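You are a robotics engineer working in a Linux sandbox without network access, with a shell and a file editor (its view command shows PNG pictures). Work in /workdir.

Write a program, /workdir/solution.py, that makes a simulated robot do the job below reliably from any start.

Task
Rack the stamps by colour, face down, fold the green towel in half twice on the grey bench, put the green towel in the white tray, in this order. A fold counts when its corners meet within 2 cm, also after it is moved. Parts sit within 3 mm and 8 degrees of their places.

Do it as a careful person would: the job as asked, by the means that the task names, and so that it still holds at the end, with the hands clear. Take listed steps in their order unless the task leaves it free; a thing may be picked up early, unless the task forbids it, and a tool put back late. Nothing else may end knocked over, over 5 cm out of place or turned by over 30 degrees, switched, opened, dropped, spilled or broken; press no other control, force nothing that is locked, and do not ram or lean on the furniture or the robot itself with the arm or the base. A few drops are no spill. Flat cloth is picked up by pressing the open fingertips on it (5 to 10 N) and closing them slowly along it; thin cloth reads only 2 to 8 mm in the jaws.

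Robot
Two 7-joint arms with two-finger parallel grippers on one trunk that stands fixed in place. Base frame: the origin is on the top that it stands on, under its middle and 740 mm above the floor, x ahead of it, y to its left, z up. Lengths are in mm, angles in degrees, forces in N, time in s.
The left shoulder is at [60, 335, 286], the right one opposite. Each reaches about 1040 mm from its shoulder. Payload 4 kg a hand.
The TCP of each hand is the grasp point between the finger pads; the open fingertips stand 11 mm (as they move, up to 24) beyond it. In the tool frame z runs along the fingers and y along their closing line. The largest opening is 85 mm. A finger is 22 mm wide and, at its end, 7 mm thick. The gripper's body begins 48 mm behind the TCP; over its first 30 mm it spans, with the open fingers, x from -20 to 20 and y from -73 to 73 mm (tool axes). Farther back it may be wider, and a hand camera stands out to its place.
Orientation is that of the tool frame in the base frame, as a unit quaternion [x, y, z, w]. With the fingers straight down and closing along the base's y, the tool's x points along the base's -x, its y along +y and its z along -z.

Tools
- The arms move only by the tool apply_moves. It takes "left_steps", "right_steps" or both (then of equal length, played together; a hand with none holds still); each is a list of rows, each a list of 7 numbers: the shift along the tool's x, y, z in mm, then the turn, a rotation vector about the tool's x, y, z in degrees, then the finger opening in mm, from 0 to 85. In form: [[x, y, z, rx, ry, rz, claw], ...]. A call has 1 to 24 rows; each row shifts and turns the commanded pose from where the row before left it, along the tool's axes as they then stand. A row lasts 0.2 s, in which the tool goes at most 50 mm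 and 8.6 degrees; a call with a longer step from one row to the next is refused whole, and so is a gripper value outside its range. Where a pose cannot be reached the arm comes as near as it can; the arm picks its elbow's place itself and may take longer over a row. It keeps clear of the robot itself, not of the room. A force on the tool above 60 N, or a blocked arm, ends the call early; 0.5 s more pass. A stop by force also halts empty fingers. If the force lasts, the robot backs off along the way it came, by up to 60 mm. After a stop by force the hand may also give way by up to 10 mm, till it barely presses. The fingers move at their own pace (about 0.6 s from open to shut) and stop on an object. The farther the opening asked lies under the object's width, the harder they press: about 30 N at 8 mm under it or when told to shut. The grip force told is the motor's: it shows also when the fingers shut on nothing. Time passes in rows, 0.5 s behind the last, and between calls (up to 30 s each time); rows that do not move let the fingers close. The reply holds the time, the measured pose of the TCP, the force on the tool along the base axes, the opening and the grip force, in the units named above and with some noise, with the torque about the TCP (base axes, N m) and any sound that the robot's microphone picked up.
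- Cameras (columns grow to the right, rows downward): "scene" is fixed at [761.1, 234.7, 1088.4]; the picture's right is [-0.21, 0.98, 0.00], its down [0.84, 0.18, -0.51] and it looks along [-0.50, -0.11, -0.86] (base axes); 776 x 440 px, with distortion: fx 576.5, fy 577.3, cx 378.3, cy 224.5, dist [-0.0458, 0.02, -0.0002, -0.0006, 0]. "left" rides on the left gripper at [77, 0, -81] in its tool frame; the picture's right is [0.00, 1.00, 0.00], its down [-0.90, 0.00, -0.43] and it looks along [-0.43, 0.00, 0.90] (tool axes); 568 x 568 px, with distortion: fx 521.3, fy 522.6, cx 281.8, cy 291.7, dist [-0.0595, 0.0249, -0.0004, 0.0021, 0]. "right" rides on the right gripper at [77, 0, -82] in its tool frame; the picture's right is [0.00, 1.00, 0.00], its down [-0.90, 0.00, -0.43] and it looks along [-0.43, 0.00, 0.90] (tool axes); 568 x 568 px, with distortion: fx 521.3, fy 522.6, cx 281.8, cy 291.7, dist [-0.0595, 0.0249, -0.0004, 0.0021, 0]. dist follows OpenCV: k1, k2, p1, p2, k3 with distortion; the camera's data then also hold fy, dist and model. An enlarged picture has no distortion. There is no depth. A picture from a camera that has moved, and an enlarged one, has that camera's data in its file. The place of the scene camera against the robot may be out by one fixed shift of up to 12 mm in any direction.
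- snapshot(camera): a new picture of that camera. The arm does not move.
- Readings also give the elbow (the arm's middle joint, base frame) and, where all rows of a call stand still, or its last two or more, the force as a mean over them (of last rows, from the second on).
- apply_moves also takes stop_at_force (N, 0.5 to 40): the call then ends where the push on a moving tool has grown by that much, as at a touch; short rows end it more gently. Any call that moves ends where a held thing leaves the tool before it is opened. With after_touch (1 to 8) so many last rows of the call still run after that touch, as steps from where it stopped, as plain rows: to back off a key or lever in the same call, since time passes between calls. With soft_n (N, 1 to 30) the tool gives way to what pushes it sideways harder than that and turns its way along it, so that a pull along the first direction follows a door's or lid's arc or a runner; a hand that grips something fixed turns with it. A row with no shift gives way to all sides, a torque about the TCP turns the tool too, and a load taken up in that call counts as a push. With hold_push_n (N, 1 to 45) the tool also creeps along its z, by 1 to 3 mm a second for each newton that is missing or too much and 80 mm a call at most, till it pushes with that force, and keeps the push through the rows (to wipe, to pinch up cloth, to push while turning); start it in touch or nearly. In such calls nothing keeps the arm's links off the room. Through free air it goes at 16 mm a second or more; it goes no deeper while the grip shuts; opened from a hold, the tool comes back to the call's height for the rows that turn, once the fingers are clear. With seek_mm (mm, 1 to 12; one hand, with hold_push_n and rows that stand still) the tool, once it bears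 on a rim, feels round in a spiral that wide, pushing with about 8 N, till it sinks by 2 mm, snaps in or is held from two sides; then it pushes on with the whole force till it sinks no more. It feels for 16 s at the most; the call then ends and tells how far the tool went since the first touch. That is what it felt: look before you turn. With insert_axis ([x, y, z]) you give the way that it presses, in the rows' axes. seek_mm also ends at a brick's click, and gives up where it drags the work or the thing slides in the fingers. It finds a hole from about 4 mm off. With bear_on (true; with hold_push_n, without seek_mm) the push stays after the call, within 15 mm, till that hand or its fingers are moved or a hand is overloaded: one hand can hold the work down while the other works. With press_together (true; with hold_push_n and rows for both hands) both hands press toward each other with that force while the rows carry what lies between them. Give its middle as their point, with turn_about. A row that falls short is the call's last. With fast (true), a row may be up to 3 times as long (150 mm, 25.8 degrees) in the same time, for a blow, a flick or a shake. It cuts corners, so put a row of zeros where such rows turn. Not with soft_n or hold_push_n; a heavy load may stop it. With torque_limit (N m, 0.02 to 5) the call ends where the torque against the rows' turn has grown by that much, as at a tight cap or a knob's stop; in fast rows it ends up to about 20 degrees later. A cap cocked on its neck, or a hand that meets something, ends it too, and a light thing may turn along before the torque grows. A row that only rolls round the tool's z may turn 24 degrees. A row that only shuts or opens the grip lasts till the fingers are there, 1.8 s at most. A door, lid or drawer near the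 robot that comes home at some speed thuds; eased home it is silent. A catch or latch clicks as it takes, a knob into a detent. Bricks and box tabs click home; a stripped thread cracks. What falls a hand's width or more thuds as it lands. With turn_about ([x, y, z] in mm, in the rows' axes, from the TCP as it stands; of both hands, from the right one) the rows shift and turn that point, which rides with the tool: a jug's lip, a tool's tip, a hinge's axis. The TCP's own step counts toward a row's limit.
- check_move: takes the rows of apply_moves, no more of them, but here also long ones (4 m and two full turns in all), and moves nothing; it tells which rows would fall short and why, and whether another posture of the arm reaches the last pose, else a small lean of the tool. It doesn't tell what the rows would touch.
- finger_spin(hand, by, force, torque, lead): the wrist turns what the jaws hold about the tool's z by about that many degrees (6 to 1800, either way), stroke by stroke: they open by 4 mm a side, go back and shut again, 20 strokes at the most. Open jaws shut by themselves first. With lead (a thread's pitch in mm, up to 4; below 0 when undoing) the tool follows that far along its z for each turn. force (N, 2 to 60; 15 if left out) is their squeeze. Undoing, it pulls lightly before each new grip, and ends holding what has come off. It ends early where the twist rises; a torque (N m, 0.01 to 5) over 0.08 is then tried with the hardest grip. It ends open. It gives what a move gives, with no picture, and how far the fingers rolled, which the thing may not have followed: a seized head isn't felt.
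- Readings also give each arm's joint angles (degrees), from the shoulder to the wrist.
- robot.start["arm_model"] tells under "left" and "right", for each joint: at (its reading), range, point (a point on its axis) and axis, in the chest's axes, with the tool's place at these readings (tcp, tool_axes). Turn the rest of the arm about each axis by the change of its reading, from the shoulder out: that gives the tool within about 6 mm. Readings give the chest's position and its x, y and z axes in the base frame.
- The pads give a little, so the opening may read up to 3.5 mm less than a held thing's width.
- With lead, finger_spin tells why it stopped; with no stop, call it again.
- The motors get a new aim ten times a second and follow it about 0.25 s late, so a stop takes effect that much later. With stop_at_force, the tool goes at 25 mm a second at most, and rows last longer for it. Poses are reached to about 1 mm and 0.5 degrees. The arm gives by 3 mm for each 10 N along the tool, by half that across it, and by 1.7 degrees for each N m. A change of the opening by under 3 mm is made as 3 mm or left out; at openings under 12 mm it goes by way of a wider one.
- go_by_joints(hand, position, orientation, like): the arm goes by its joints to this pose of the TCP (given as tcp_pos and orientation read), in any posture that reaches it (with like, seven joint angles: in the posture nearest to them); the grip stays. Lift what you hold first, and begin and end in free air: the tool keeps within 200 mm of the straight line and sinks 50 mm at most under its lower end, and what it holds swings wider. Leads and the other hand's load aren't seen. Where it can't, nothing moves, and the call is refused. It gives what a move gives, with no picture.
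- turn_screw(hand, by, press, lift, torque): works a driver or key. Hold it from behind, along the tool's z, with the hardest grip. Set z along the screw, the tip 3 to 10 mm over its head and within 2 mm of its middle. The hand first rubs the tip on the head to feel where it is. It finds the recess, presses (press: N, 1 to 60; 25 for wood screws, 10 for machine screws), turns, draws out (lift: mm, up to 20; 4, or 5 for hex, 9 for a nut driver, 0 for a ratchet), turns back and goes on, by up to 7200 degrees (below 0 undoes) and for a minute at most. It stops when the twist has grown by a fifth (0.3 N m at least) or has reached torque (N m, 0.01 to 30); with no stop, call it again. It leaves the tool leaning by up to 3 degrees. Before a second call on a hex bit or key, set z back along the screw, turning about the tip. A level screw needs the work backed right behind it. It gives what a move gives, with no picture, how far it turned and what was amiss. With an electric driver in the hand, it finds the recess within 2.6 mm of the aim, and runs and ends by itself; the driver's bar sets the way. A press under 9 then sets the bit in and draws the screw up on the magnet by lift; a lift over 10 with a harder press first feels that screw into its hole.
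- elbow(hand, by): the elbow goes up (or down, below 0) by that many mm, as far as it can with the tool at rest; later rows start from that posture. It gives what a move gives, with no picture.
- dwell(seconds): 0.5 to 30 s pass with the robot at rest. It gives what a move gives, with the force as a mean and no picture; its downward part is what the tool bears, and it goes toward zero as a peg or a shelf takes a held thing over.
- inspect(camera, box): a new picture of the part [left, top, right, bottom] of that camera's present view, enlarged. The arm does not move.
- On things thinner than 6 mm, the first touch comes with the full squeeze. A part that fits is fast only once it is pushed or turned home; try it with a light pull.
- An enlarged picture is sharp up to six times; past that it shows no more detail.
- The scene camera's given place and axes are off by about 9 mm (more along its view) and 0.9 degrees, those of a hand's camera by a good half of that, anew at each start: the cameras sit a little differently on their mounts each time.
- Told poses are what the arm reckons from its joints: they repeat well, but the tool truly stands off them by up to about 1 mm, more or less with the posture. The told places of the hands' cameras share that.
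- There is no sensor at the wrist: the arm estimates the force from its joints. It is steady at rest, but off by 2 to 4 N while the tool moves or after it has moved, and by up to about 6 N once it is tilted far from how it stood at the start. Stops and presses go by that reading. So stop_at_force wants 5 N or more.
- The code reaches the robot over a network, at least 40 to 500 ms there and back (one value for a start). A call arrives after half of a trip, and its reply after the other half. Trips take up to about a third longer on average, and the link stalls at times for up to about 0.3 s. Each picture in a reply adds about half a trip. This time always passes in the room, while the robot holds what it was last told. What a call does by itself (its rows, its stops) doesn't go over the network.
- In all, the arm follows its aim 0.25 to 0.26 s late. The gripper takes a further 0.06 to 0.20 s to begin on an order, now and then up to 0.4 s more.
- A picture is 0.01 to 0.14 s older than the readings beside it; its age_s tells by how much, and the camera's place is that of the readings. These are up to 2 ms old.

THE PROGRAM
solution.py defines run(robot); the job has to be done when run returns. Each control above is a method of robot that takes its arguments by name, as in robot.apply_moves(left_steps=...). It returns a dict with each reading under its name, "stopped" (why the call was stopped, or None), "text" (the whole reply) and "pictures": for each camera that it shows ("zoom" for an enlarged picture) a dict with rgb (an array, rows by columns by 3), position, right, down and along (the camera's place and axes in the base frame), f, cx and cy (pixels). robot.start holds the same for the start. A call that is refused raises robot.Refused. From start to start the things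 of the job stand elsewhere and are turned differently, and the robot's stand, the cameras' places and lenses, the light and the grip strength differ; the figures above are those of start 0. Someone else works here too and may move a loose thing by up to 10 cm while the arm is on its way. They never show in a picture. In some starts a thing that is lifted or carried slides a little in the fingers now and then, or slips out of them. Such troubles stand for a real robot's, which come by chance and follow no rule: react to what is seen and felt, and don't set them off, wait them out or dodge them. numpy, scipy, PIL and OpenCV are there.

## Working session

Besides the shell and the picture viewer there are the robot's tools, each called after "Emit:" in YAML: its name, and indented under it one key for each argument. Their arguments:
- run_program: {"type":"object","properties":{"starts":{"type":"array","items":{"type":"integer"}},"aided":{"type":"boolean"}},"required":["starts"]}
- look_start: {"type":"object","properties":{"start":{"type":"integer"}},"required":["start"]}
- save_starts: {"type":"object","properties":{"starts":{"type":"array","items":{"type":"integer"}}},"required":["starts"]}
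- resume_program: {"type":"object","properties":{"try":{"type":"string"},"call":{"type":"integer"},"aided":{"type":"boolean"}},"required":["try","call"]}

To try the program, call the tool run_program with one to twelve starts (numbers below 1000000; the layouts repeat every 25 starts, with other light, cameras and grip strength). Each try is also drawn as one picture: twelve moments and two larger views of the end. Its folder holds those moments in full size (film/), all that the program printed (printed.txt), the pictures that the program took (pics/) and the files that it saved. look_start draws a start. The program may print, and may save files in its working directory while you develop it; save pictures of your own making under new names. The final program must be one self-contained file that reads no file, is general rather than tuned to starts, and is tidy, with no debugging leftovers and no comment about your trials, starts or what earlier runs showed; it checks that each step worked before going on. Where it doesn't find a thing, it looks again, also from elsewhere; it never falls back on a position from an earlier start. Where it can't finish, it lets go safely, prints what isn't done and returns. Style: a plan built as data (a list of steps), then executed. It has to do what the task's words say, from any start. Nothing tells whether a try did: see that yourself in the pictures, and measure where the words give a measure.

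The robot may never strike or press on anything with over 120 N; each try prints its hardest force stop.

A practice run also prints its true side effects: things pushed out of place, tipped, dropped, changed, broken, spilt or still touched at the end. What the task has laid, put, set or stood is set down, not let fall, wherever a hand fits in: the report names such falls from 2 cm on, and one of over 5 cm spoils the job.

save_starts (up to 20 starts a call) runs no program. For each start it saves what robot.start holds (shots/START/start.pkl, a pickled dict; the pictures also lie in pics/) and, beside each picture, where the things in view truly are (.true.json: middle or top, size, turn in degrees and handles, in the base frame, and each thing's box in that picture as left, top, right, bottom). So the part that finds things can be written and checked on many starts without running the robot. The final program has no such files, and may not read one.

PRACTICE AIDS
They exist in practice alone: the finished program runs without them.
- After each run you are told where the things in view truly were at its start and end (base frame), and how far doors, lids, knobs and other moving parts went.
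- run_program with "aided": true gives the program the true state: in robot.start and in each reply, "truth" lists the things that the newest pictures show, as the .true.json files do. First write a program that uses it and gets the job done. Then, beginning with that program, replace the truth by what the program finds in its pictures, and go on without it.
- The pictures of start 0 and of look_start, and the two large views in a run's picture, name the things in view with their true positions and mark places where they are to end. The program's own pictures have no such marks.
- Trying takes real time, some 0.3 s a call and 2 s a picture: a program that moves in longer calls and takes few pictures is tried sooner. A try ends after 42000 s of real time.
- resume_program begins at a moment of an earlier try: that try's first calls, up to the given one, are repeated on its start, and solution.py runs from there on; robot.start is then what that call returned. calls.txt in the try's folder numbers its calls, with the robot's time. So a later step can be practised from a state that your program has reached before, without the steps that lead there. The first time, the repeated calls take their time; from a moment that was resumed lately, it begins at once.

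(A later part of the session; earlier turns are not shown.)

```bash
cd /workdir && cat src/10_vision.py src/40_towelvision.py dbg.py mk.sh lg.sh resume.py ed.py load.py pics.py once.py exp.py
```

```text
# ---------------------------------------------------------------- pictures

class View:
    """A picture with its camera, corrected by that camera's mounting error."""

    def __init__(self, picture, mount=None, fingers=None):
        self.picture, self.fingers = picture, fingers
        self.rgb = np.asarray(picture["rgb"], np.float32)
        self.focal = np.array([picture["f"], picture.get("fy", picture["f"])], float)
        self.middle = np.array([picture["cx"], picture["cy"]], float) - 0.5
        self.lens = np.array(picture.get("dist", np.zeros(5)), float)
        self.remount(np.zeros(6) if mount is None else mount)

    def remount(self, mount):
        """mount: the camera's shift (mm) and turn (degrees) in its own axes."""
        told = np.array([self.picture[k] for k in ("right", "down", "along")], float).T
        self.origin = np.array(self.picture["position"], float) + told @ mount[:3]
        self.axes = told @ Rotation.from_rotvec(mount[3:6], degrees=True).as_matrix()

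    def pixels(self, points):
        local = (np.asarray(points, float) - self.origin) @ self.axes
        depth = np.maximum(local[..., 2], 1e-3)
        x, y = np.clip(local[..., 0] / depth, -2, 2), np.clip(local[..., 1] / depth, -2, 2)
        k1, k2, p1, p2, k3 = self.lens
        r2 = x * x + y * y
        gain = 1 + r2 * (k1 + r2 * (k2 + r2 * k3))
        bent = [x * gain + 2 * p1 * x * y + p2 * (r2 + 2 * x * x),
                y * gain + p1 * (r2 + 2 * y * y) + 2 * p2 * x * y]
        return np.stack(bent, -1) * self.focal + self.middle

    def rays(self, pixels):
        pixels = np.asarray(pixels, float)
        flat = ((pixels - self.middle) / self.focal).reshape(-1, 1, 2)
        flat = cv2.undistortPoints(flat, np.eye(3), self.lens).reshape(-1, 2)
        rays = np.c_[flat, np.ones(len(flat))] @ self.axes.T
        return unit(rays).reshape(pixels.shape[:-1] + (3,))

    def on_level(self, pixels, z):
        """Where the pixels' rays meet the level plane at height z."""
        rays = self.rays(pixels)
        return self.origin + rays * ((z - self.origin[2]) / np.minimum(rays[..., 2:], -1e-3))

    def shows(self, points, margin=0):
        at = self.pixels(points)
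        size = np.array(self.rgb.shape[1::-1])
        return np.all((at >= margin) & (at <= size - 1 - margin), -1)

    def sees(self, points):
        """Whether points lie in the picture, and not behind the fingers of the camera's own hand."""
        if self.fingers is None:
            return self.shows(points, 2)
        pose, opening = self.fingers
        axes = pose.rotation.as_matrix()
        eye, rays = (self.origin - pose.position) @ axes, (points - self.origin) @ axes
        passing = eye + rays * ((tip_reach(opening) - eye[2]) / np.maximum(rays[..., 2:], 1e-3))
        behind, aside = 15 - passing[..., 0], np.abs(passing[..., 1]) - opening / 2
        return self.shows(points, 2) & ~((behind > 0) & (aside > -3) & (aside < 12 + behind))

    def sample(self, points, image=None):
        """The values of the picture (or of an image like it) at a grid of points."""
        at = self.pixels(points).astype(np.float32)
        return cv2.remap(self.rgb if image is None else image, at[..., 0], at[..., 1],
                         cv2.INTER_LINEAR, borderMode=cv2.BORDER_REPLICATE)


class Grid:
    """A level raster over the bench; rows run along x, columns along y."""

    def __init__(self, low, high, z, cell):
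        self.low, self.cell = np.array(low[:2], float), cell
        x, y = np.meshgrid(np.arange(low[0], high[0], cell), np.arange(low[1], high[1], cell), indexing="ij")
        self.points = np.stack([x, y, np.full_like(x, z)], -1).astype(float)
        self.shape = x.shape

    def place(self, index):
        return self.low + self.cell * np.asarray(index, float)

    def index(self, place):
        return (np.asarray(place, float)[..., :2] - self.low) / self.cell


def circle_points(centre, radii, count=72):
    """Level circles round a point, as an array of angles by radii by 3."""
    angles = np.linspace(0, 2 * np.pi, count, endpoint=False)
    spokes = np.stack([np.cos(angles), np.sin(angles), 0 * angles], -1)
    return np.asarray(centre, float) + spokes[:, None] * np.asarray(radii, float)[None, :, None]


def fit_circle(view, centre, radius, reach=2.5):
    """Fits a level circle to the edge near the given one: centre, radius, share of the edge seen."""
    centre, share = np.array(centre, float), 0.0
    for span in (reach, 1.5):
        radii = radius + np.linspace(-span, span, 41)
        points = circle_points(centre, radii)
        change = np.linalg.norm(ndimage.gaussian_filter1d(view.sample(points), 2.5, axis=1, order=1), axis=2)
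        weight = np.maximum(change - 0.6 * change.max(1, keepdims=True), 0) + 1e-9
        edge = (points[..., :2] * weight[..., None]).sum(1) / weight.sum(1)[:, None]
        fit = optimize.least_squares(lambda c: np.linalg.norm(edge - c[:2], axis=1) - c[2],
                                     [*centre[:2], radius], loss="cauchy", f_scale=0.2)
        centre[:2], radius = fit.x[:2], fit.x[2]
        share = np.mean((np.abs(fit.fun) < 0.5) & view.shows(points[:, -1]))
    return centre, radius, share


def peaks(score, floor, spacing):
    """The local maxima of a score image above a floor, best first."""
    found = np.argwhere((score == ndimage.maximum_filter(score, int(spacing))) & (score > floor))
    return sorted(map(tuple, found), key=lambda at: -score[at])
# ---------------------------------------------------------------- finding the towel, the tray and the bench's edge

CLOTH_LEVEL = 2.0


def greenness(view, grey):
    """For each pixel, how far green outweighs both red and blue, against the bench's grey."""
    logs = np.log((cv2.GaussianBlur(view.rgb, (0, 0), 1.0) / grey * np.mean(grey)) + 4).astype(np.float32)
    return logs[..., 1] - np.maximum(logs[..., 0], logs[..., 2])


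class Shape:
    """The outline of the towel on the bench, as one or more pictures from above show it."""

    def __init__(self, views, grey, level=CLOTH_LEVEL):
        self.grid = Grid((-150, BENCH_LOW[1]), BENCH_HIGH + (130, 0), level, 1.0)
        seen, bare = np.zeros((2, *self.grid.shape), bool)
        for view in views:
            sees = view.sees(self.grid.points)
            seen |= sees
            bare |= sees & (view.sample(self.grid.points, greenness(view, grey)) < 0.065)
        green = ndimage.binary_closing(seen & ~bare, iterations=2)
        labels, _ = ndimage.label(ndimage.binary_opening(green))
        sizes = np.bincount(labels.ravel(), minlength=2)[1:]
        self.mask = ndimage.binary_fill_holes(labels == 1 + sizes.argmax())
        self.points = self.grid.points[self.mask] * (1, 1, 0)
        self.area = len(self.points) * self.grid.cell ** 2
        rim = self.mask & ~ndimage.binary_erosion(self.mask)
        hidden = ndimage.binary_dilation(~seen, iterations=3)
        self.outline = self.grid.points[rim & ~hidden] * (1, 1, 0)
        self.cut = self.grid.points[rim & hidden] * (1, 1, 0)

    def around(self, place, radius):
        """The angle that the cloth fills round a place, and the way into the middle of that cloth."""
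        offsets = self.points - at_height(place, 0)
        near = offsets[length(offsets) < radius]
        return 360 * len(near) * self.grid.cell ** 2 / (np.pi * radius ** 2), unit(near.sum(0))

    def tips(self, radius=30):
        """The points of the outline that stick out, as (place, angle, way in)."""
        size = 2 * int(radius / self.grid.cell) + 1
        disc = cv2.getStructuringElement(cv2.MORPH_ELLIPSE, (size, size)).astype(np.float32)
        free = (1 - cv2.filter2D(self.mask.astype(np.float32), -1, disc / disc.sum())) * self.mask
        places = [at_height(self.grid.points[at], 0) for at in peaks(free, 0.6, size * 0.7)]
        return [(place, *self.around(place, radius)) for place in places
                if length(self.cut - place).min(initial=99) > 15]

    def corner(self, outward, near=None):
        """Where the cloth (or the part of it near a place) sticks out farthest in a direction."""
        points = self.points if near is None else self.points[length(self.points - at_height(near, 0)) < 80]
        if not len(points):
            raise Trouble("a corner of the towel is not where it should be")
        out = points @ unit(outward)
        return points[out > out.max() - 2].mean(0) + 2 * unit(outward)


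def find_front_edge(view):
    """How far ahead the bench ends: the strongest step in colour that runs straight across the picture."""
    grid = Grid(view.origin - (110, 60, 0), view.origin + (130, 60, 0), 0, 0.5)
    step = ndimage.gaussian_filter(np.log(view.sample(grid.points) + 10), (1.5, 3, 0), order=(1, 0, 0))
    strength = np.median(length(step) * view.sees(grid.points), axis=1)
    return grid.points[strength.argmax(), 0, 0]


def find_tray(view, grey):
    """The middle of the tray and the heading of its long sides, from a pale patch of its size."""
    grid = Grid(BENCH_LOW, BENCH_HIGH + 30, TRAY_HEIGHT, 2.0)
    pale = cv2.GaussianBlur((view.sample(grid.points) / grey).min(2), (0, 0), 0.7) * view.sees(grid.points)
    best, found = 30.0, None
    for level in np.arange(0.7, 2.0, 0.04):
        patches = cv2.morphologyEx((pale > level).astype(np.uint8), cv2.MORPH_CLOSE, np.ones((3, 3)))
        for contour in cv2.findContours(patches, cv2.RETR_LIST, cv2.CHAIN_APPROX_SIMPLE)[0]:
            area = cv2.contourArea(contour) * grid.cell ** 2
            if area < 0.5 * TRAY_SIZE.prod():
                continue
            box = grid.place(cv2.boxPoints(cv2.minAreaRect(contour))[:, ::-1])
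            sides = sorted((box[1] - box[0], box[2] - box[1]), key=length, reverse=True)
            misfit = length(length(np.array(sides)) - TRAY_SIZE) + 50 * abs(1 - area / TRAY_SIZE.prod())
            if misfit < best:
                best, found = misfit, (at_height(box.mean(0), 0), wrapped(2 * heading(sides[0])) / 2)
    return found
# ---- development only
import pickle as _pickle, time as _time
np.set_printoptions(precision=2, suppress=True, linewidth=220)
class Spy:
    cur = None
    def __init__(s, robot):
        s._r = robot; s.start = robot.start; s.Refused = robot.Refused; s.n = 0; s.shots = []; s.last = robot.start; s.truth = robot.start.get('truth'); Spy.cur = s; s.tag = ''; s.t0 = _time.time()
        s.logf = open('log.txt', 'w')
    def __getattr__(s, name):
        f = getattr(s._r, name)
        def call(**kw):
            r = f(**kw); s.n += 1
            if 'left_tcp_pos' in r: s.last = r
            if r.get('stopped'): log('  [stop]', r['stopped'][:110])
            for k in r:
                if 'sound' in k or 'hear' in k: log('  [sound]', k, r[k])
            for c, p in (r.get('pictures') or {}).items():
                s.truth = r.get('truth')
                s.shots.append(dict(n=s.n, cam=kw.get('camera', c), kind=c, tag=s.tag, pic=p, truth=r.get('truth'), last={k: v for k, v in s.last.items() if k not in ('pictures', 'text', 'truth')}))
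            return r
        return call
    def save(s, **extra):
        _pickle.dump(dict(shots=s.shots, **extra), open('shots.pkl', 'wb')); s.logf.flush()
def log(*a):
    s = Spy.cur
    if s is None: print(*a); return
    print(f"[{s.n} {s.last.get('t')}s {_time.time()-s.t0:.0f}]", *[str(x).replace('array', '').replace('np.float64', '').replace('\n', '') for x in a], file=s.logf, flush=True)
def thing(name):
    return next((t for t in (Spy.cur.truth or []) if t['name'].startswith(name)), None)
def watch(arms, paths):
    for h, path in paths.items():
        e = [ease(h, p) for p in path]; k = int(np.argmin(e)); q = arms.reading[h + "_joint angles"]
        if e[k] < 2: log("  [ease]", h, k, len(e), path[k].position.round(), posture(h, path[k]).round())
        if abs(q[2]) > 75 or q[1] < 0: log("  [joints]", h, q)
def towel():
    t = thing("green towel"); return t and "T" + str(np.array(t["own_corners"]).astype(int).tolist()).replace(" ", "")
def peek(arms, half=230, at=None):
    r = arms.robot; v = View(r.start0["pictures"]["scene"]) if "start0" in vars(r) else None
    if v is None: r.start0 = r.snapshot(camera="scene"); v = View(r.start0["pictures"]["scene"])
    P = np.array(at if at is not None else arms.tips("left") * (1, 1, 0.5) - (0, 50, 0), float); u = v.pixels(P); k = v.focal[0] * half / length(P - v.origin); H, W = v.rgb.shape[:2]
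    r.inspect(camera="scene", box=[int(max(0, u[0] - k)), int(max(0, u[1] - k)), int(min(W, u[0] + k)), int(min(H, u[1] + k))]); return towel()
MARKS = []
def owners(plan):
    o = {type(s.action.__self__).__name__: s.action.__self__ for s in plan if hasattr(s.action, "__self__")}; o["Arms"] = o["StampWork"].arms; return o
def mark(at, plan):
    log("STEP", at, plan[at].aim); Spy.cur.tag = at
    MARKS.append((Spy.cur.n, at, _pickle.dumps({k: {a: b for a, b in vars(o).items() if a not in ("arms", "robot", "reading")} for k, o in owners(plan).items()})))
    if at > globals().get("LAST", 99): raise KeyboardInterrupt
#!/bin/bash
# development build: sources + spy + experiment
cd /workdir; (for f in src/[0-9]*.py dbg.py ${1:-exp.py}; do cat $f; echo; echo; done) > solution.py; python3 -m py_compile solution.py
#!/bin/bash
# lg.sh RUNGLOB [fromstep] [width]: towel part of the logs
for f in /workdir/runs/$1*/log.txt; do echo "#### $f" | cut -d/ -f4; sed -n "/STEP ${2:-5} /,\$p" $f | grep -v "^chest\|^left_\|^right_\|STEP" | sed -E 's/\.0\b//g; s/([0-9])\.( |,|\])/\1\2/g; s/(\.[0-9])[0-9]+/\1/g; s/ +/ /g; s/\[ /[/g; s/^\[([0-9]+) [^]]*\]/\1/' | cut -c1-${3:-200}; done
# resume.py RUN STEP [k]: builds solution.py to go on from the k-th (default first) beginning of STEP in RUN
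import sys,pickle,subprocess
d=pickle.load(open(f'/workdir/runs/{sys.argv[1]}/shots.pkl','rb')); m=[x for x in d['marks'] if x[1]==int(sys.argv[2])][int(sys.argv[3]) if len(sys.argv)>3 else 0]
open('/workdir/_state.py','w').write(f'RESUME = {m!r}\n'); import os; subprocess.run(['/workdir/mk.sh','_state.py '+os.environ.get('X','')+' exp.py']); print('call',m[0])
def sub(p, old, new):
    p = '/workdir/src/' + p if '/' not in p else p; s = open(p).read(); assert s.count(old) == 1, (s.count(old), old[:60]); open(p, 'w').write(s.replace(old, new))
def between(p, a, b, new):
    p = '/workdir/src/' + p if '/' not in p else p; s = open(p).read(); assert s.count(a) == 1, (s.count(a), a); i = s.index(a); j = s.index(b, i + len(a)) if b else len(s); open(p, 'w').write(s[:i] + new + s[j:])
M, V, SV, S, TV, T, P = '05_motion.py', '10_vision.py', '20_stampvision.py', '30_stamps.py', '40_towelvision.py', '50_towel.py', '90_plan.py'
import glob,pickle,sys,time,json
for f in sorted(glob.glob('/workdir/src/[0-9]*.py')): exec(compile(open(f).read(),f,'exec'))
np.set_printoptions(precision=2,suppress=True,linewidth=200)
exec(open('/workdir/dbg.py').read())
from PIL import Image, ImageDraw
def shots(run):
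    d=pickle.load(open(f'/workdir/runs/{run}/shots.pkl','rb')); out=[]
    for s in d['shots']:
        c=s['cam']; L=s['last']; f=(Pose(np.array(L[c+'_tcp_pos'],float),Rotation.from_quat(L[c+'_orientation'])),L[c+'_grip_width']) if c in HANDS else None
        v=View(s['pic'],d['mount'][c],f); v.cam=c; v.n=s['n']; v.tag=s['tag']; v.last=L; v.truth={t['name']:t for t in s['truth'] or []}; out.append(v)
    return d,out
def draw_shape(sh,views,low,high,marks=(),marks2=(),cell=1.0):
    g=Grid(low,high,3,cell); im=np.zeros(g.shape+(3,))
    for v in views[::-1]: m=v.sees(g.points); im[m]=v.sample(g.points)[m]
    im=Image.fromarray(im.clip(0,255).astype('uint8')); d=ImageDraw.Draw(im)
    for P,c in ((sh.outline,(255,255,0)),(sh.cut,(255,0,255))):
        for p in g.index(P): d.point((p[1],p[0]),fill=c)
    for M,c in ((marks,(255,0,0)),(marks2,(0,0,255))):
        for p in M: i=g.index(p); d.ellipse([i[1]-3,i[0]-3,i[1]+3,i[0]+3],outline=c,width=2)
    return im
def tile(ims,cols,out='/workdir/view/a.png'):
    w=max(i.width for i in ims); h=max(i.height for i in ims); M=Image.new('RGB',(cols*w,h*((len(ims)+cols-1)//cols)))
    for k,i in enumerate(ims): M.paste(i,((k%cols)*w,(k//cols)*h))
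    M.save(out)
# pics.py RUN n0 n1 [cols] [size]: tile of the pictures taken between two calls
exec(open('/workdir/load.py').read())
a=sys.argv; d,vs=shots(a[1]); vs=[v for v in vs if int(a[2])<=v.n<=int(a[3]) and v.rgb.shape[:2]!=(440,776)]; print([(v.n,v.cam) for v in vs]); s=int(a[5]) if len(a)>5 else 400
tile([Image.fromarray(v.rgb.astype('uint8')).resize((s,s)) for v in vs],int(a[4]) if len(a)>4 else 3)
ONCE = 1
def run(robot):
    import traceback
    robot = Spy(robot); arms = Arms(robot); plan = make_plan(arms); at = 0
    if "RESUME" in globals():
        robot.n, at, state = RESUME; arms.reading = robot.dwell(seconds=0.5)
        for k, d in _pickle.loads(state).items(): vars(owners(plan)[k]).update(d)
    try:
        if "prepare" in globals(): prepare(robot, arms, plan)
        if "ONCE" in globals(): plan = [s._replace(tries=1) if k > 4 else s for k, s in enumerate(plan)]
        for step in execute(plan, (Trouble, robot.Refused), at)[:1]: log("NOT DONE", step.aim)
    except KeyboardInterrupt: pass
    except Exception: log("CRASH", traceback.format_exc()[-700:])
    finally: robot.save(mount=arms.mount, grey=arms.grey, marks=MARKS)
```

```bash
cd /workdir && ./lg.sh 037 5 260 | head -220
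```

```text
037_start100
299 elbow right [34.2, 29.5, 30.3]
305 pinch right [252 264 0] -120.3 180 0 0 T[[239,262,1],[172,189,1],[37,133,14],[115,54,1]]
311 hold [2.8]
316 kite [383.1 54.2 0 ] 343.3 92.9 T[[306,-289,39],[253,-193,2],[384,53,1],[258,-17,1]]
319 hold [2.8]
324 kite [386 37.3 0 ] 320.8 103.2 T[[307,-283,34],[292,-144,1],[356,32,5],[250,-17,1]]
327 hold [2.8]
332 kite [370.1 47.3 0 ] 330.9 119.0 T[[306,-286,38],[288,-148,1],[372,46,6],[254,-13,1]]
335 TROUBLE draw the towel out by a corner the towel's tip is no longer where it was
344 elbow right [104.7, 20.3, 38.9]
347 pinch right [407 44 0] -123.7 180 25 0 T[[326,-39,49],[288,-148,1],[372,46,5],[255,-10,1]]
353 hold [2.4]
358 kite [267.1 61.3 0 ] 338.1 111.9 T[[266,55,18],[339,20,35],[382,-203,4],[352,-165,17]]
361 hold [2.4]
366 kite [270.3 60.3 0 ] 334.9 107.4 T[[268,55,17],[324,17,33],[389,-208,1],[355,-162,11]]
369 hold [2.4]
374 kite [274.8 52.3 0 ] 328.4 101.9 T[[273,47,16],[325,11,33],[380,-199,1],[341,-161,22]]
377 pinch left [267 53 0] -77.6 180 0 0 T[[273,47,16],[325,11,33],[380,-199,1],[341,-161,22]]
381 hold [2.8, 2.4]
382 [stop] stopped in row 17 (right hand): the force on the tool changed by as much as was asked; the commanded pose now 
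384 taut 404.5 [0.3 -5.7 -1.1] [-1.4 5 0 ] T[[270,256,304],[235,160,96],[239,-206,173],[262,-80,197]]
386 hold [2.8, 2.4]
391 triangle [(([393, 210]), 104, 376)] T[[252,223,29],[392,211,2],[330,-178,1],[317,-50,3]]
391 TROUBLE take the towel by a short side no free corner of the towel is to be seen
400 elbow right [87.5, 16, 24.8]
410 pinch right [329 -175 0] 120.7 180 0 0 T[[252,223,29],[392,211,2],[329,-175,1],[320,-42,4]]
415 hold [2]
420 kite [351.8 113.3 0 ] 390.5 127.9 T[[351,67,1],[362,71,19],[304,-303,25],[243,-42,1]]
423 hold [2]
428 kite [287.3 129.3 0 ] 404.7 95.1 T[[347,92,1],[335,20,1],[305,-303,27],[270,-21,8]]
431 pinch left [286 130 0] -72.5 180 0 0 T[[347,92,1],[335,20,1],[305,-303,27],[270,-21,8]]
435 hold [2.4, 2]
437 taut 429.0 [-0.8 -4.1 -1.5] [-1.8 2.9 -2.1] T[[293,268,231],[260,135,152],[260,-214,291],[256,-39,64]]
439 hold [2.4, 2]
444 triangle [(([350, 179]), 130, 340), (([445, 7]), 138, 254)] T[[243,312,16],[349,180,2],[242,-170,22],[441,4,13]]
445 elbow left [-7.7, 20.6, -31.3]
448 pinch left [447 5 0] 175.6 180 0 0 T[[243,312,16],[349,180,2],[242,-170,22],[441,4,13]]
453 hold [2, 2]
455 hold [2, 2]
461 hem {'left': ([381.6, 175.0, 0 ]), 'right': ([280.3, -76.3, 0 ])} 271.0 [93.8, 53.5] T[[382,175,1],[241,70,1],[263,-83,1],[299,192,11]]
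461 TROUBLE take the towel's flat side the towel does not lie flat
463 elbow right [35.6, 30.2, 33.2]
467 elbow right [114, 20.2, 38.8]
470 pinch right [264 -83 0] 63.6 180 0 0 T[[382,175,1],[241,70,1],[263,-83,1],[299,192,11]]
475 hold [4]
480 kite [288.6 74.3 0 ] 350.6 100.4 T[[332,41,12],[289,73,1],[307,-297,17],[257,-63,1]]
483 hold [3.6]
488 kite [196.5 125.3 0 ] 413.0 105.5 T[[259,99,8],[330,32,1],[304,-294,15],[243,-52,13]]
491 pinch left [190 133 0] -59.9 180 0 -10 T[[259,99,8],[330,32,1],[304,-294,15],[243,-52,13]]
495 hold [2.4, 3.6]
497 taut 428.7 [0.2 -3.6 -1.2] [-3.1 1.4 -1.8] T[[268,241,234],[282,143,166],[255,-205,282],[244,-55,100]]
499 hold [2.4, 3.6]
504 triangle [(([420, -19]), 113, 219), (([346, 190]), 132, 349)] T[[239,301,25],[345,188,17],[238,-162,11],[419,-20,10]]
504 TROUBLE take the towel by a short side no free corner of the towel is to be seen
509 NOT DONE take the towel by a short side
037_start101
274 elbow right [34.4, 30, 31]
281 pinch right [343 188 0] -171.9 180 0 0 T[[335,195,1],[240,190,1],[84,241,1],[115,91,1]]
286 hold [1.9]
291 kite [195.5 145.4 0 ] 435.3 91.0 T[[313,-292,18],[325,-12,1],[196,145,1],[267,-85,1]]
292 elbow left [-1.2, 18.1, -22.2]
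295 pinch left [195 145 0] -90.8 180 0 -10 T[[313,-292,18],[325,-12,1],[196,145,1],[267,-85,1]]
299 hold [2.4, 1.7]
302 taut 429.6 [-0.1 -1.5 -0.1] [-0.7 2.1 5.1] T[[252,-205,292],[261,-37,65],[266,271,298],[251,66,109]]
304 hold [2.4, 1.7]
309 triangle [(([451, 16]), 112, 264), (([392, 114]), 129, 298)] T[[229,-159,13],[454,19,3],[188,302,15],[392,115,1]]
312 pinch left [452 18 0] 175.9 180 0 0 T[[229,-159,13],[454,19,3],[188,302,15],[392,115,1]]
319 pinch left [462 3 0] 174.2 180 0 0 T[[235,-162,12],[465,3,2],[221,302,9],[393,115,1]]
324 hold [2.9, 1.7]
326 hold [2.9, 1.7]
335 hem {'left': ([305.8, 214.8, 0 ]), 'right': ([278.1, -147.2, 0 ])} 363.1 [82.6, 97.4] T[[274,-69,2],[302,216,1],[381,126,1],[277,-149,3]]
335 TROUBLE take the towel's flat side the towel does not lie flat
340 elbow right [90.6, 22.3, 9.5]
344 pinch right [301 216 0] -123.8 180 -25 0 T[[274,-69,2],[302,216,1],[381,126,1],[277,-149,3]]
349 hold [2.4]
354 kite [261.1 132.2 0 ] 410.7 97.0 T[[297,-49,6],[305,-295,31],[325,65,7],[263,132,2]]
357 pinch left [262 133 0] -104.8 180 0 -10 T[[297,-49,6],[305,-295,31],[325,65,7],[263,132,2]]
361 hold [1.7, 2.4]
363 taut 429.9 [-0.3 -1 0.5] [-0.1 -0.2 3.4] T[[243,-57,70],[263,-205,292],[280,109,68],[242,253,279]]
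365 hold [1.2, 2.4]
370 triangle [(([437, 162]), 94, 364), (([444, -1]), 98, 250)] T[[446,1,4],[241,-162,22],[437,164,4],[189,283,1]]
373 pinch left [445 1 0] 168.8 180 0 0 T[[446,1,4],[241,-162,22],[437,164,4],[189,283,1]]
378 hold [2.4, 2.4]
380 hold [2.4, 2.4]
386 hem {'left': ([297.9, 194.7 , 0 ]), 'right': ([307.8, -60.8, 0 ])} 255.7 [49.7, 67.3] T[[296,194,6],[308,-61,1],[258,142,1],[374,92,8]]
386 TROUBLE take the towel's flat side the towel does not lie flat
387 elbow right [16.3, 17.9, -25]
388 NOT DONE take the towel's flat side
037_start102
287 elbow right [32.8, 29.2, 28.1]
290 [ease] right 39 45 [280 197 304] [67 38 0 53 -0 89 163]
294 pinch right [227 276 0] -153.6 180 25 0 T[[221,278,1],[135,227,1],[-5,208,1],[129,86,1]]
297 [ease] right 5 6 [324 222 220] [65 46 0 53 0 81 166]
299 hold [2.1]
304 kite [330.8 151.3 0 ] 428.9 90.5 T[[304,-295,30],[260,-68,1],[333,150,1],[281,-64,1]]
307 pinch left [332 150 0] -115.5 180 0 0 T[[304,-295,30],[260,-68,1],[333,150,1],[281,-64,1]]
311 hold [2.3, 2.1]
314 taut 430.6 [0.3 0 1.3] [-0.8 1.5 1.4] T[[262,-203,293],[265,-50,77],[272,273,299],[249,64,112]]
316 hold [2.3, 2.1]
321 triangle [(([447, 11]), 107, 260), (([394, 123]), 108, 308)] T[[241,-160,26],[450,11,1],[185,303,5],[395,122,1]]
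324 pinch left [447 10 0] 169.0 180 0 0 T[[241,-160,26],[450,11,1],[185,303,5],[395,122,1]]
327 [stop] stopped in row 3 (left hand): the held thing left the tool; the commanded pose is now the measured one
327 TROUBLE take the towel by a short side stopped in row 3 (left hand): the held thing left the tool; the commanded pose is now the measured one
337 elbow right [99.2, 21.5, 39.9]
341 elbow right [101, 23.9, 26.2]
347 pinch right [243 -175 0] 90.3 180 0 -10 T[[242,-176,1],[457,-1,2],[219,303,3],[398,119,1]]
352 hold [2.3]
357 kite [329.8 155.2 0 ] 431.5 108.9 T[[306,-302,31],[346,-107,1],[339,154,1],[300,-20,1]]
360 hold [2.3]
365 kite [335.5 155.1 0 ] 431.9 140.1 T[[303,-302,31],[348,-55,1],[367,141,1],[277,-36,1]]
368 hold [2.3]
373 kite [342 157.3 0 ] 432.5 104.5 T[[308,-300,30],[321,-105,1],[321,133,3],[246,-9,1]]
376 pinch left [339 157 0] -77.6 180 0 0 T[[308,-300,30],[321,-105,1],[321,133,3],[246,-9,1]]
380 hold [3.7, 2.3]
382 taut 429.4 [0 -1.2 1.5] [-0.6 1.4 0.4] T[[264,-211,295],[283,-16,92],[260,284,270],[235,146,143]]
384 hold [3.7, 2.3]
389 triangle [(([345, 197]), 106, 355), (([423, 42]), 109, 261)] T[[243,-168,26],[422,45,18],[192,315,2],[346,197,1]]
392 pinch left [429 45 0] -179.8 180 0 0 T[[243,-168,26],[422,45,18],[192,315,2],[346,197,1]]
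395 [stop] stopped in row 3 (left hand): the held thing left the tool; the commanded pose is now the measured one
395 TROUBLE take the towel by a short side stopped in row 3 (left hand): the held thing left the tool; the commanded pose is now the measured one
397 elbow left [30.7, 30.6, -12.8]
402 NOT DONE take the towel by a short side
037_start103
264 elbow right [34.5, 29.7, 30.6]
270 pinch right [223 264 0] -143.6 0 0 0 T[[207,275,1],[110,201,2],[-6,146,15],[120,37,1]]
275 hold [1.9]
280 kite [347 118.2 0 ] 396.7 61.1 T[[309,-296,16],[282,-90,1],[347,121,8],[266,-88,1]]
283 pinch left [347 121 0] -115.9 180 0 0 T[[309,-296,16],[282,-90,1],[347,121,8],[266,-88,1]]
287 hold [2.4, 1.9]
290 taut 430.4 [-0.9 0.8 0.9] [1.7 0.9 2.2] T[[261,-207,279],[245,-68,105],[268,267,301],[249,53,134]]
292 hold [2.4, 1.9]
297 triangle [(([370, 104]), 101, 277), (([414, -18]), 105, 213)] T[[245,-161,11],[414,-17,1],[221,287,1],[370,104,1]]
300 pinch left [370 104 0] -173.5 180 0 0 T[[245,-161,11],[414,-17,1],[221,287,1],[370,104,1]]
305 hold [1.6, 1.9]
307 hold [1.6, 1.9]
311 elbow right [65.3, 15.4, 20]
317 hem {'left': ([270.4, 229.2 , 0 ]), 'right': ([298.4, -108.2 , 0 ])} 338.5 [102.3, 68.0] T[[281,-107,1],[200,122,2],[271,229,1],[285,-62,1]]
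317 TROUBLE take the towel's flat side the towel does not lie flat
322 elbow right [108.1, 21.2, 26.6]
325 pinch right [273 -119 0] 64.1 180 0 0 T[[281,-107,1],[200,122,2],[271,229,1],[285,-62,1]]
327 [stop] stopped in row 9 (right hand): the held thing left the tool; the commanded pose is now the measured one
330 hold [2.4]
335 kite [230.8 169.3 0 ] 450.0 94.9 T[[306,-301,28],[351,-83,3],[233,168,8],[331,-81,1]]
338 pinch left [228 171 0] -83.4 180 0 -10 T[[306,-301,28],[351,-83,3],[233,168,8],[331,-81,1]]
342 hold [2.4, 2.4]
344 taut 430.0 [-2.4 0.1 1.1] [1.1 0 2.8] T[[264,-214,294],[273,-40,70],[257,271,290],[277,93,114]]
346 hold [2.4, 2.4]
351 triangle [(([392, 143]), 93, 322), (([449, 9]), 109, 258)] T[[245,-168,26],[449,11,4],[202,313,7],[392,142,2]]
354 pinch left [448 9 0] 169.9 180 0 0 T[[245,-168,26],[449,11,4],[202,313,7],[392,142,2]]
359 [stop] stopped in row 12 (left hand): the held thing left the tool; the commanded pose is now the measured one
359 TROUBLE spread the towel stopped in row 12 (left hand): the held thing left the tool; the commanded pose is now the measured one
368 elbow right [80.7, 19.5, 13.9]
374 pinch right [257 255 0] -103.7 180 25 0 T[[257,-70,1],[386,15,1],[256,255,1],[400,72,2]]
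380 hold [2.4]
385 kite [312.1 163.2 0 ] 440.2 92.5 T[[313,162,1],[227,-15,1],[311,-289,16],[256,-94,2]]
388 pinch left [313 161 0] -107.8 180 0 0 T[[313,162,1],[227,-15,1],[311,-289,16],[256,-94,2]]
392 hold [2.4, 1.9]
394 taut 429.9 [-2.4 0.5 0.1] [1.2 -0.4 2.7] T[[270,271,302],[258,109,67],[252,-205,283],[255,-24,90]]
396 hold [2.4, 1.9]
401 triangle [(([426, 20]), 97, 247), (([441, 162]), 105, 364)] T[[201,311,16],[441,162,1],[238,-158,9],[426,21,1]]
404 pinch left [426 21 0] 176.7 180 0 0 T[[201,311,16],[441,162,1],[238,-158,9],[426,21,1]]
411 pinch left [427 7 0] 170.8 180 0 0 T[[236,320,1],[443,160,1],[238,-158,9],[428,8,1]]
416 hold [1.9, 1.9]
418 hold [1.9, 1.9]
424 hem {'left': ([373.5, 262.1, 0 ]), 'right': ([429.4, -29.2 , 0 ])} 296.6 [81.4, 97.7] T[[372,262,5],[429,-27,1],[291,-80,1],[284,184,3]]
433 slid {'left': ([466.5, 250.2, 0 ]), 'right': ([458.5, -38.0, 0 ])} T[[468,252,-2],[458,-37,0],[316,-64,1],[366,195,2]]
440 slid {'left': ([465.3, 249.3, 0 ]), 'right': ([461.8, -38.8, 0 ])} T[[467,252,-4],[462,-37,-1],[317,-64,1],[366,195,3]]
440 [ease] right 8 10 [479 -24 24] [25 87 0 18 -22 120 62]
441 [ease] right 6 8 [469 -24 18] [25 85 0 25 -21 116 63]
443 face [([-2.9, 1.9, 5.7]), ([2.5, -0.3, 2.7])]
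443 hold [1.9, 1.6]
445 hold [1.9, 1.6]
447 hold [1.9, 1.6]
451 ends {'left': ([452.0, 130.5, 0 ]), 'right': ([156.7, 141.3, 0 ])} 295.5 T[[445,18,149],[155,22,141],[160,137,11],[453,131,1]]
452 hold [1.9, 1.6]
461 fold [[451 139] [453 -59] [158 139] [153 -57]] [[293.3 300.3] [197.0 196.7]] [296.6 196.9] 101 T[[451,139,3],[158,137,6],[161,140,5],[453,133,1]]
470 slid {'left': ([465.3, 137.3, 0 ]), 'right': ([462.3, -59.3, 0 ])} T[[465,138,2],[169,138,6],[170,141,5],[466,133,1]]
473 face [([-2.1, 0.1, 4.6]), ([1.5, 0.2, 5.2])]
473 hold [2.4, 2.4]
474 hold [2.4, 2.4]
478 ends {'left': ([171.4, 135.0, 0 ]), 'right': ([168.3, -60.8, 0 ])} 195.9 T[[266,138,112],[170,133,6],[172,136,5],[266,133,113]]
478 [ease] right 8 10 [192 -51 46] [61 28 0 141 -60 4 -93]
479 hold [2.4, 2.9]
480 [ease] right 0 6 [174 -51 47] [63 27 0 142 -64 5 -92]
483 elbow left [61.1, 10.7, 39.6]
487 fold [[320 138] [313 -68] [167 140] [163 -63]] [[153.5 149.9] [206.5 202.8]] [148.4 196.9 ] 101 T[[169,138,7],[174,133,4],[176,137,2],[174,134,15]]
489 [ease] left 3 4 [278 117 31] [38 31 0 138 -46 9 -82]
497 slid {'left': ([466.8, 129.6, 0 ]), 'right': ([465.3, -59.3, 0 ])} T[[313,132,7],[319,128,4],[321,132,2],[320,129,15]]
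504 tray None (([249, 512, 0]), 0)
505 elbow left [4.7, 16.2, 46.2]
507 [ease] left 6 8 [479 35 24] [24 86 0 22 -21 118 64]
508 [ease] left 6 8 [469 35 18] [25 83 0 28 -20 114 65]
510 face [([-4 , 1.6, 6.8])]
510 hold [6.4]
511 gripped T[[320,130,7],[324,128,4],[326,131,2],[327,126,15]]
514 rim T[[228,220,7],[228,226,4],[224,227,3],[230,228,12]]
516 in T[[154,447,12],[154,452,7],[152,455,7],[158,453,18]]
517 hold [4.8]
522 in tray [150 443 0] [356 601 0] 31152 T[[155,446,13],[154,451,8],[152,454,7],[158,452,18]]
037_start104
264 elbow right [34.1, 29.9, 30.8]
268 elbow right [111.4, 24.3, 28.4]
272 pinch right [278 289 0] -114.0 180 -25 0 T[[280,289,1],[213,219,1],[74,160,1],[266,92,1]]
277 hold [2]
282 kite [337.5 128.4 0 ] 405.1 100.0 T[[316,-304,26],[281,-30,12],[347,126,9],[221,-67,1]]
285 pinch left [348 128 0] -140.2 180 0 0 T[[316,-304,26],[281,-30,12],[347,126,9],[221,-67,1]]
289 hold [3.2, 2]
292 taut 428.7 [2.3 -2.2 0.4] [-1.7 4.1 0.7] T[[256,-215,295],[239,-64,89],[261,262,290],[240,71,110]]
294 hold [3.2, 2]
299 triangle [(([390, 114]), 104, 296), (([420, -23]), 107, 216)] T[[234,-171,27],[420,-23,1],[215,286,7],[391,113,1]]
302 pinch left [390 114 0] -170.7 180 0 0 T[[234,-171,27],[420,-23,1],[215,286,7],[391,113,1]]
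305 [stop] stopped in row 3 (left hand): the held thing left the tool; the commanded pose is now the measured one
305 TROUBLE take the towel by a short side stopped in row 3 (left hand): the held thing left the tool; the commanded pose is now the measured one
315 elbow right [97.9, 21.6, 38.5]
319 elbow right [104.3, 17.6, 30.5]
326 pinch right [234 290 0] -116.3 180 -25 0 T[[288,-106,3],[421,-33,1],[234,287,7],[401,109,1]]
331 hold [2.5]
336 kite [392.5 160.3 0 ] 445.3 96.6 T[[388,158,16],[226,42,1],[307,-301,37],[247,-103,1]]
339 pinch left [390 165 0] -94.7 180 0 0 T[[388,158,16],[226,42,1],[307,-301,37],[247,-103,1]]
```

```bash
cd /workdir && ./lg.sh 037 5 230 | sed -n 221,420p | grep -v "elbow\|ease\|hold"
```

```text
345 taut 430.2 [0.7 -2 0.8] [-0.9 2.5 2 ] T[[266,268,299],[246,88,77],[266,-210,298],[267,-52,86]]
352 triangle [(([434, 4]), 89, 243), (([426, 142]), 106, 339)] T[[183,302,1],[427,141,1],[246,-166,30],[433,5,4]]
355 pinch left [434 4 0] 172.7 180 0 0 T[[183,302,1],[427,141,1],[246,-166,30],[433,5,4]]
371 hem {'left': ([417.3, 191.3, 0 ]), 'right': ([387.3, -101.3, 0 ])} 294.1 [89.6, 99.3] T[[417,190,1],[386,-103,1],[295,-84,19],[271,194,14]]
380 slid {'left': ([461.3, 193.3, 0 ]), 'right': ([463.1, -97.4, 0 ])} T[[462,195,-1],[464,-99,-6],[371,-89,17],[317,184,13]]
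383 face [([1 , -0.6, 2.4]), ([-2.7, 3.6, 8.6])]
391 ends {'left': ([433.5, 136.1, 0 ]), 'right': ([142.7, 132.3, 0 ])} 290.8 T[[445,19,143],[155,19,146],[146,130,8],[434,136,1]]
398 fold [[436 137] [440 -61] [141 141] [136 -53]] [[295.7 304.6 ] [198.6 194.5]] [294.1 195.2] 102 T[[436,137,5],[145,141,10],[148,138,6],[434,130,1]]
407 slid {'left': ([465.3, 135.3, 0 ]), 'right': ([457.3, -59.3, 0 ])} T[[466,135,3],[170,143,9],[172,140,6],[463,129,-2]]
414 slid {'left': ([466.1, 136.5, 0 ]), 'right': ([463.8, -58.8, 0 ])} T[[466,137,2],[172,138,9],[174,135,6],[463,130,-3]]
417 face [([1.8, -0.2, 4.5]), ([-2.4, 1 , 4.3])]
422 ends {'left': ([173.1, 136.8, 0 ]), 'right': ([169.1, -57.8, 0 ])} 194.7 T[[266,135,119],[176,139,9],[177,136,6],[267,129,115]]
431 fold [[307 148] [314 -55] [156 137] [168 -64]] [[152.0 146.2] [204 201.3]] [150.0 196.6] 103 T[[157,133,9],[168,143,6],[169,140,4],[168,127,13]]
441 slid {'left': ([465.1, 138.2, 0 ]), 'right': ([457.8, -50.6, 0 ])} T[[313,139,9],[323,148,6],[324,145,4],[324,133,13]]
448 slid {'left': ([466.9, 139.5, 0 ]), 'right': ([465.3, -49.3, 0 ])} T[[314,138,9],[324,146,6],[324,144,4],[324,131,13]]
455 tray (([255, 522, 0]), 0) (([242, 510, 0]), 0)
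461 face [([0.2, 0.1, 8.4])]
462 gripped T[[320,137,10],[329,146,7],[330,143,4],[331,130,13]]
465 rim T[[215,220,8],[204,227,6],[205,229,4],[219,231,11]]
467 in T[[151,442,15],[142,451,12],[143,455,9],[157,452,18]]
473 in tray [140 438 0] [350 596 0] 31254 T[[151,440,15],[142,449,11],[143,453,9],[157,450,18]]
037_start121
281 pinch right [318 224 0] -117.0 180 -25 0 T[[317,224,1],[219,210,1],[53,237,1],[157,105,31]]
291 kite [353.6 101.2 0 ] 380.6 88.7 T[[305,-299,33],[304,-162,1],[356,98,1],[310,-68,1]]
299 kite [367.1 85.3 0 ] 365.7 93.5 T[[308,-298,32],[306,-153,1],[371,83,1],[304,-48,1]]
307 kite [368.1 88.3 0 ] 367.6 89.6 T[[308,-297,31],[303,-156,1],[371,86,1],[301,-58,1]]
310 pinch left [370 86 0] -113.7 180 0 0 T[[308,-297,31],[303,-156,1],[371,86,1],[301,-58,1]]
315 [stop] stopped in row 13 (right hand): the force on the tool changed by as much as was asked; the commanded pose now 
317 taut 425.6 [-1 -5.3 0.3] [0.2 5.1 1 ] T[[267,-208,295],[254,-90,164],[269,264,299],[258,42,129]]
324 triangle [(([355, 81]), 104, 250), (([364, -73]), 106, 143)] T[[246,-163,28],[366,-75,3],[235,220,3],[357,79,1]]
327 pinch left [356 80 0] -161.1 180 0 0 T[[246,-163,28],[366,-75,3],[235,220,3],[357,79,1]]
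334 pinch left [365 85 0] -163.0 180 0 0 T[[246,-163,28],[368,-68,3],[256,230,3],[366,85,1]]
350 hem {'left': ([294.1, 202.2, 0 ]), 'right': ([294.2, -92.2, 0 ])} 294.5 [59.0, 68.5] T[[297,-86,16],[219,57,1],[112,261,4],[291,202,13]]
350 TROUBLE take the towel's flat side the towel does not lie flat
358 pinch right [302 -92 0] 137.5 180 0 0 T[[297,-86,16],[219,57,1],[112,261,4],[291,202,13]]
368 kite [301.5 69.3 0 ] 343.7 87.9 T[[305,-273,26],[335,-118,4],[302,66,3],[239,5,1]]
376 kite [270 51.3 0 ] 329.5 96.0 T[[302,-275,30],[340,-128,9],[268,49,6],[225,5,1]]
384 kite [286.2 59.1 0 ] 333.3 101.6 T[[303,-272,25],[351,-122,3],[283,57,3],[244,15,1]]
387 pinch left [283 58 0] -62.3 180 0 0 T[[303,-272,25],[351,-122,3],[283,57,3],[244,15,1]]
392 [stop] stopped in row 13 (right hand): the force on the tool changed by as much as was asked; the commanded pose now 
393 taut 381.2 [-2.3 -1.5 1.6] [0 0.1 0.6] T[[267,-158,297],[279,-82,108],[267,243,299],[224,200,295]]
408 pinch right [248 253 0] -82.1 180 0 0 T[[222,-153,50],[283,-70,1],[250,247,16],[214,196,9]]
419 kite [311.5 193.3 0 ] 467.8 89.3 T[[312,191,5],[276,63,16],[305,-289,33],[292,-94,1]]
423 pinch left [312 194 0] -84.8 180 0 -10 T[[312,191,5],[276,63,16],[305,-289,33],[292,-94,1]]
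429 taut 430.3 [-1.7 -1.6 0.2] [-1 0.1 0.6] T[[272,251,304],[246,107,81],[266,-201,298],[248,-45,89]]
436 triangle [(([435, 12]), 100, 251), (([438, 166]), 103, 367)] T[[187,283,24],[440,165,1],[242,-157,28],[437,10,1]]
439 pinch left [436 11 0] 172.9 180 0 0 T[[187,283,24],[440,165,1],[242,-157,28],[437,10,1]]
446 pinch left [439 -2 0] 165.6 180 0 0 T[[211,281,22],[453,148,1],[242,-157,28],[441,-3,1]]
459 hem {'left': ([400.3, 179.3, 0 ]), 'right': ([293.5, -63.1, 0 ])} 264.8 [89.0, 29.4] T[[397,176,13],[320,99,18],[286,-70,1],[285,187,2]]
459 TROUBLE take the towel's flat side the towel does not lie flat
460 NOT DONE take the towel's flat side
037_start122
263 pinch right [223 308 0] -92.6 0 0 0 T[[220,310,2],[157,240,1],[21,177,1],[184,107,1]]
274 kite [345.3 62.3 0 ] 341.8 114.3 T[[307,-297,16],[280,-177,1],[371,49,1],[288,-68,2]]
282 kite [364.3 77.3 0 ] 357.2 145.9 T[[309,-295,15],[304,-139,8],[410,67,1],[268,-94,1]]
290 kite [343.9 74.2 0 ] 352.9 162.9 T[[309,-297,16],[307,-137,14],[384,70,1],[303,-67,2]]
293 pinch left [348 85 0] -97.5 180 0 0 T[[309,-297,16],[307,-137,14],[384,70,1],[303,-67,2]]
298 [stop] stopped in row 12 (right hand): the force on the tool changed by as much as was asked; the commanded pose now 
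300 taut 399.4 [-1.5 -3.9 -2.2] [-1.3 4.1 2.2] T[[257,-190,280],[250,-96,165],[271,244,274],[261,88,146]]
307 triangle [(([334, 125]), 100, 273), (([352, -77]), 103, 129)] T[[238,-151,9],[352,-78,2],[232,255,1],[335,125,2]]
310 pinch left [334 127 0] -170.4 180 0 0 T[[238,-151,9],[352,-78,2],[232,255,1],[335,125,2]]
313 [stop] stopped in row 2 (left hand): the held thing left the tool; the commanded pose is now the measured one
313 TROUBLE take the towel by a short side stopped in row 2 (left hand): the held thing left the tool; the commanded pose is now the measured one
333 pinch right [240 -146 0] 66.1 180 0 -10 T[[238,-135,1],[365,-66,2],[243,256,1],[345,128,2]]
343 kite [285 130.3 0 ] 406.9 89.5 T[[307,-296,15],[307,-168,1],[287,131,1],[311,-88,1]]
346 pinch left [286 131 0] -103.9 180 0 0 T[[307,-296,15],[307,-168,1],[287,131,1],[311,-88,1]]
352 taut 429.2 [-0.4 -3.2 -1.3] [-2.2 -0.4 2.2] T[[254,-207,280],[235,-82,178],[272,263,302],[262,51,107]]
359 triangle [(([385, 103]), 91, 286), (([331, -36]), 106, 142)] T[[236,-165,9],[332,-36,1],[230,274,6],[386,102,2]]
362 pinch left [385 103 0] -174.6 180 0 0 T[[236,-165,9],[332,-36,1],[230,274,7],[386,102,2]]
365 [stop] stopped in row 3 (left hand): the held thing left the tool; the commanded pose is now the measured one
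365 TROUBLE take the towel by a short side stopped in row 3 (left hand): the held thing left the tool; the commanded pose is now the measured one
371 NOT DONE take the towel by a short side
037_start123
320 pinch right [223 265 0] -113.9 180 -25 0 T[[227,241,1],[111,231,2],[23,242,10],[91,47,1]]
330 kite [316.1 144.3 0 ] 419.1 85.1 T[[305,-277,33],[237,-111,1],[313,144,1],[258,-4,6]]
333 pinch left [314 143 0] -69.2 180 0 0 T[[305,-277,33],[237,-111,1],[313,144,1],[258,-4,6]]
340 taut 431.1 [-1.1 0.9 0.1] [-0.4 3.8 2.2] T[[267,-188,297],[263,-42,73],[267,270,297],[252,57,107]]
347 triangle [(([406, 120]), 104, 310), (([457, 26]), 110, 274), (([457, 27]), 110, 275)] T[[244,-144,30],[458,26,2],[186,298,10],[406,119,3]]
351 pinch left [456 27 0] -178.3 180 0 0 T[[244,-144,30],[458,26,2],[186,298,10],[406,119,3]]
367 hem {'left': ([380.8, 166.8, 0 ]), 'right': ([332.8, -123.8, 0 ])} 294.5 [90.6, 93.9] T[[302,-80,14],[287,203,11],[382,166,2],[331,-123,2]]
376 slid {'left': ([462.3, 172.3, 0 ]), 'right': ([458.6, -116.0, 0 ])} T[[429,-82,13],[362,197,12],[462,174,1],[462,-118,-9]]
383 slid {'left': ([464.3, 173.3, 0 ]), 'right': ([461.7 , -115.8, 0 ])} T[[433,-83,9],[364,196,12],[465,175,1],[467,-116,-12]]
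386 face [([-0.6, 0.9, -0.5]), ([-3.4, 4.8, 1.9])]
394 ends {'left': ([430.3, 136.3, 0 ]), 'right': ([134.7, 128.3, 0 ])} 295.7 T[[140,123,10],[431,136,1],[445,19,142],[162,18,150]]
401 fold [[432 138] [440 -57] [137 139] [133 -56]] [[294.8 307.0] [194.3 195.1]] [294.6 195.5] 102 T[[140,129,8],[430,132,1],[432,136,3],[142,136,14]]
410 slid {'left': ([465.3, 134.3, 0 ]), 'right': ([456.3, -53.3, 0 ])} T[[169,140,8],[463,129,-1],[466,134,0],[171,146,13]]
417 slid {'left': ([465.5, 137.1, 0 ]), 'right': ([465.3, -51.3, 0 ])} T[[172,135,8],[464,131,-2],[466,136,-1],[173,141,13]]
420 face [([-1.6, 0.2, 4.3]), ([-2.7, 4.8, 6.4])]
425 ends {'left': ([176.7, 137.3, 0 ]), 'right': ([166.1, -50.8, 0 ])} 188.4 T[[176,135,8],[266,128,115],[265,132,118],[179,140,13]]
437 fold [[309 142] [313 -60] [159 136] [165 -61]] [[150.7 148.6] [202.7 197.7 ]] [150.4 194.7] 102 T[[172,138,5],[180,130,8],[161,133,7],[174,144,7]]
447 slid {'left': ([466.1, 134.2, 0 ]), 'right': ([463.6, -51.8, 0 ])} T[[327,140,5],[333,132,8],[315,136,6],[329,146,7]]
454 tray (([234.4, 505.6 , 0 ]), 0.5) (([251, 510, 0]), 0)
460 face [([-3.2, 3.4, 10.1])]
461 gripped T[[334,141,5],[342,134,10],[323,136,6],[337,146,6]]
464 rim T[[222,230,4],[227,236,8],[231,219,6],[217,230,5]]
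466 in T[[152,458,8],[159,460,15],[159,442,10],[149,456,10]]
472 in tray [146 439 0] [357 599 0] 31841 T[[152,456,8],[159,458,15],[159,440,10],[148,454,10]]
```

```bash
cd /workdir && python3 pics.py 037_start101 276 336 4 380
```

```text
[(277, 'right'), (281, 'right'), (291, 'left'), (295, 'left'), (302, 'scene'), (309, 'left'), (312, 'left'), (319, 'left'), (332, 'right'), (335, 'right')]
```

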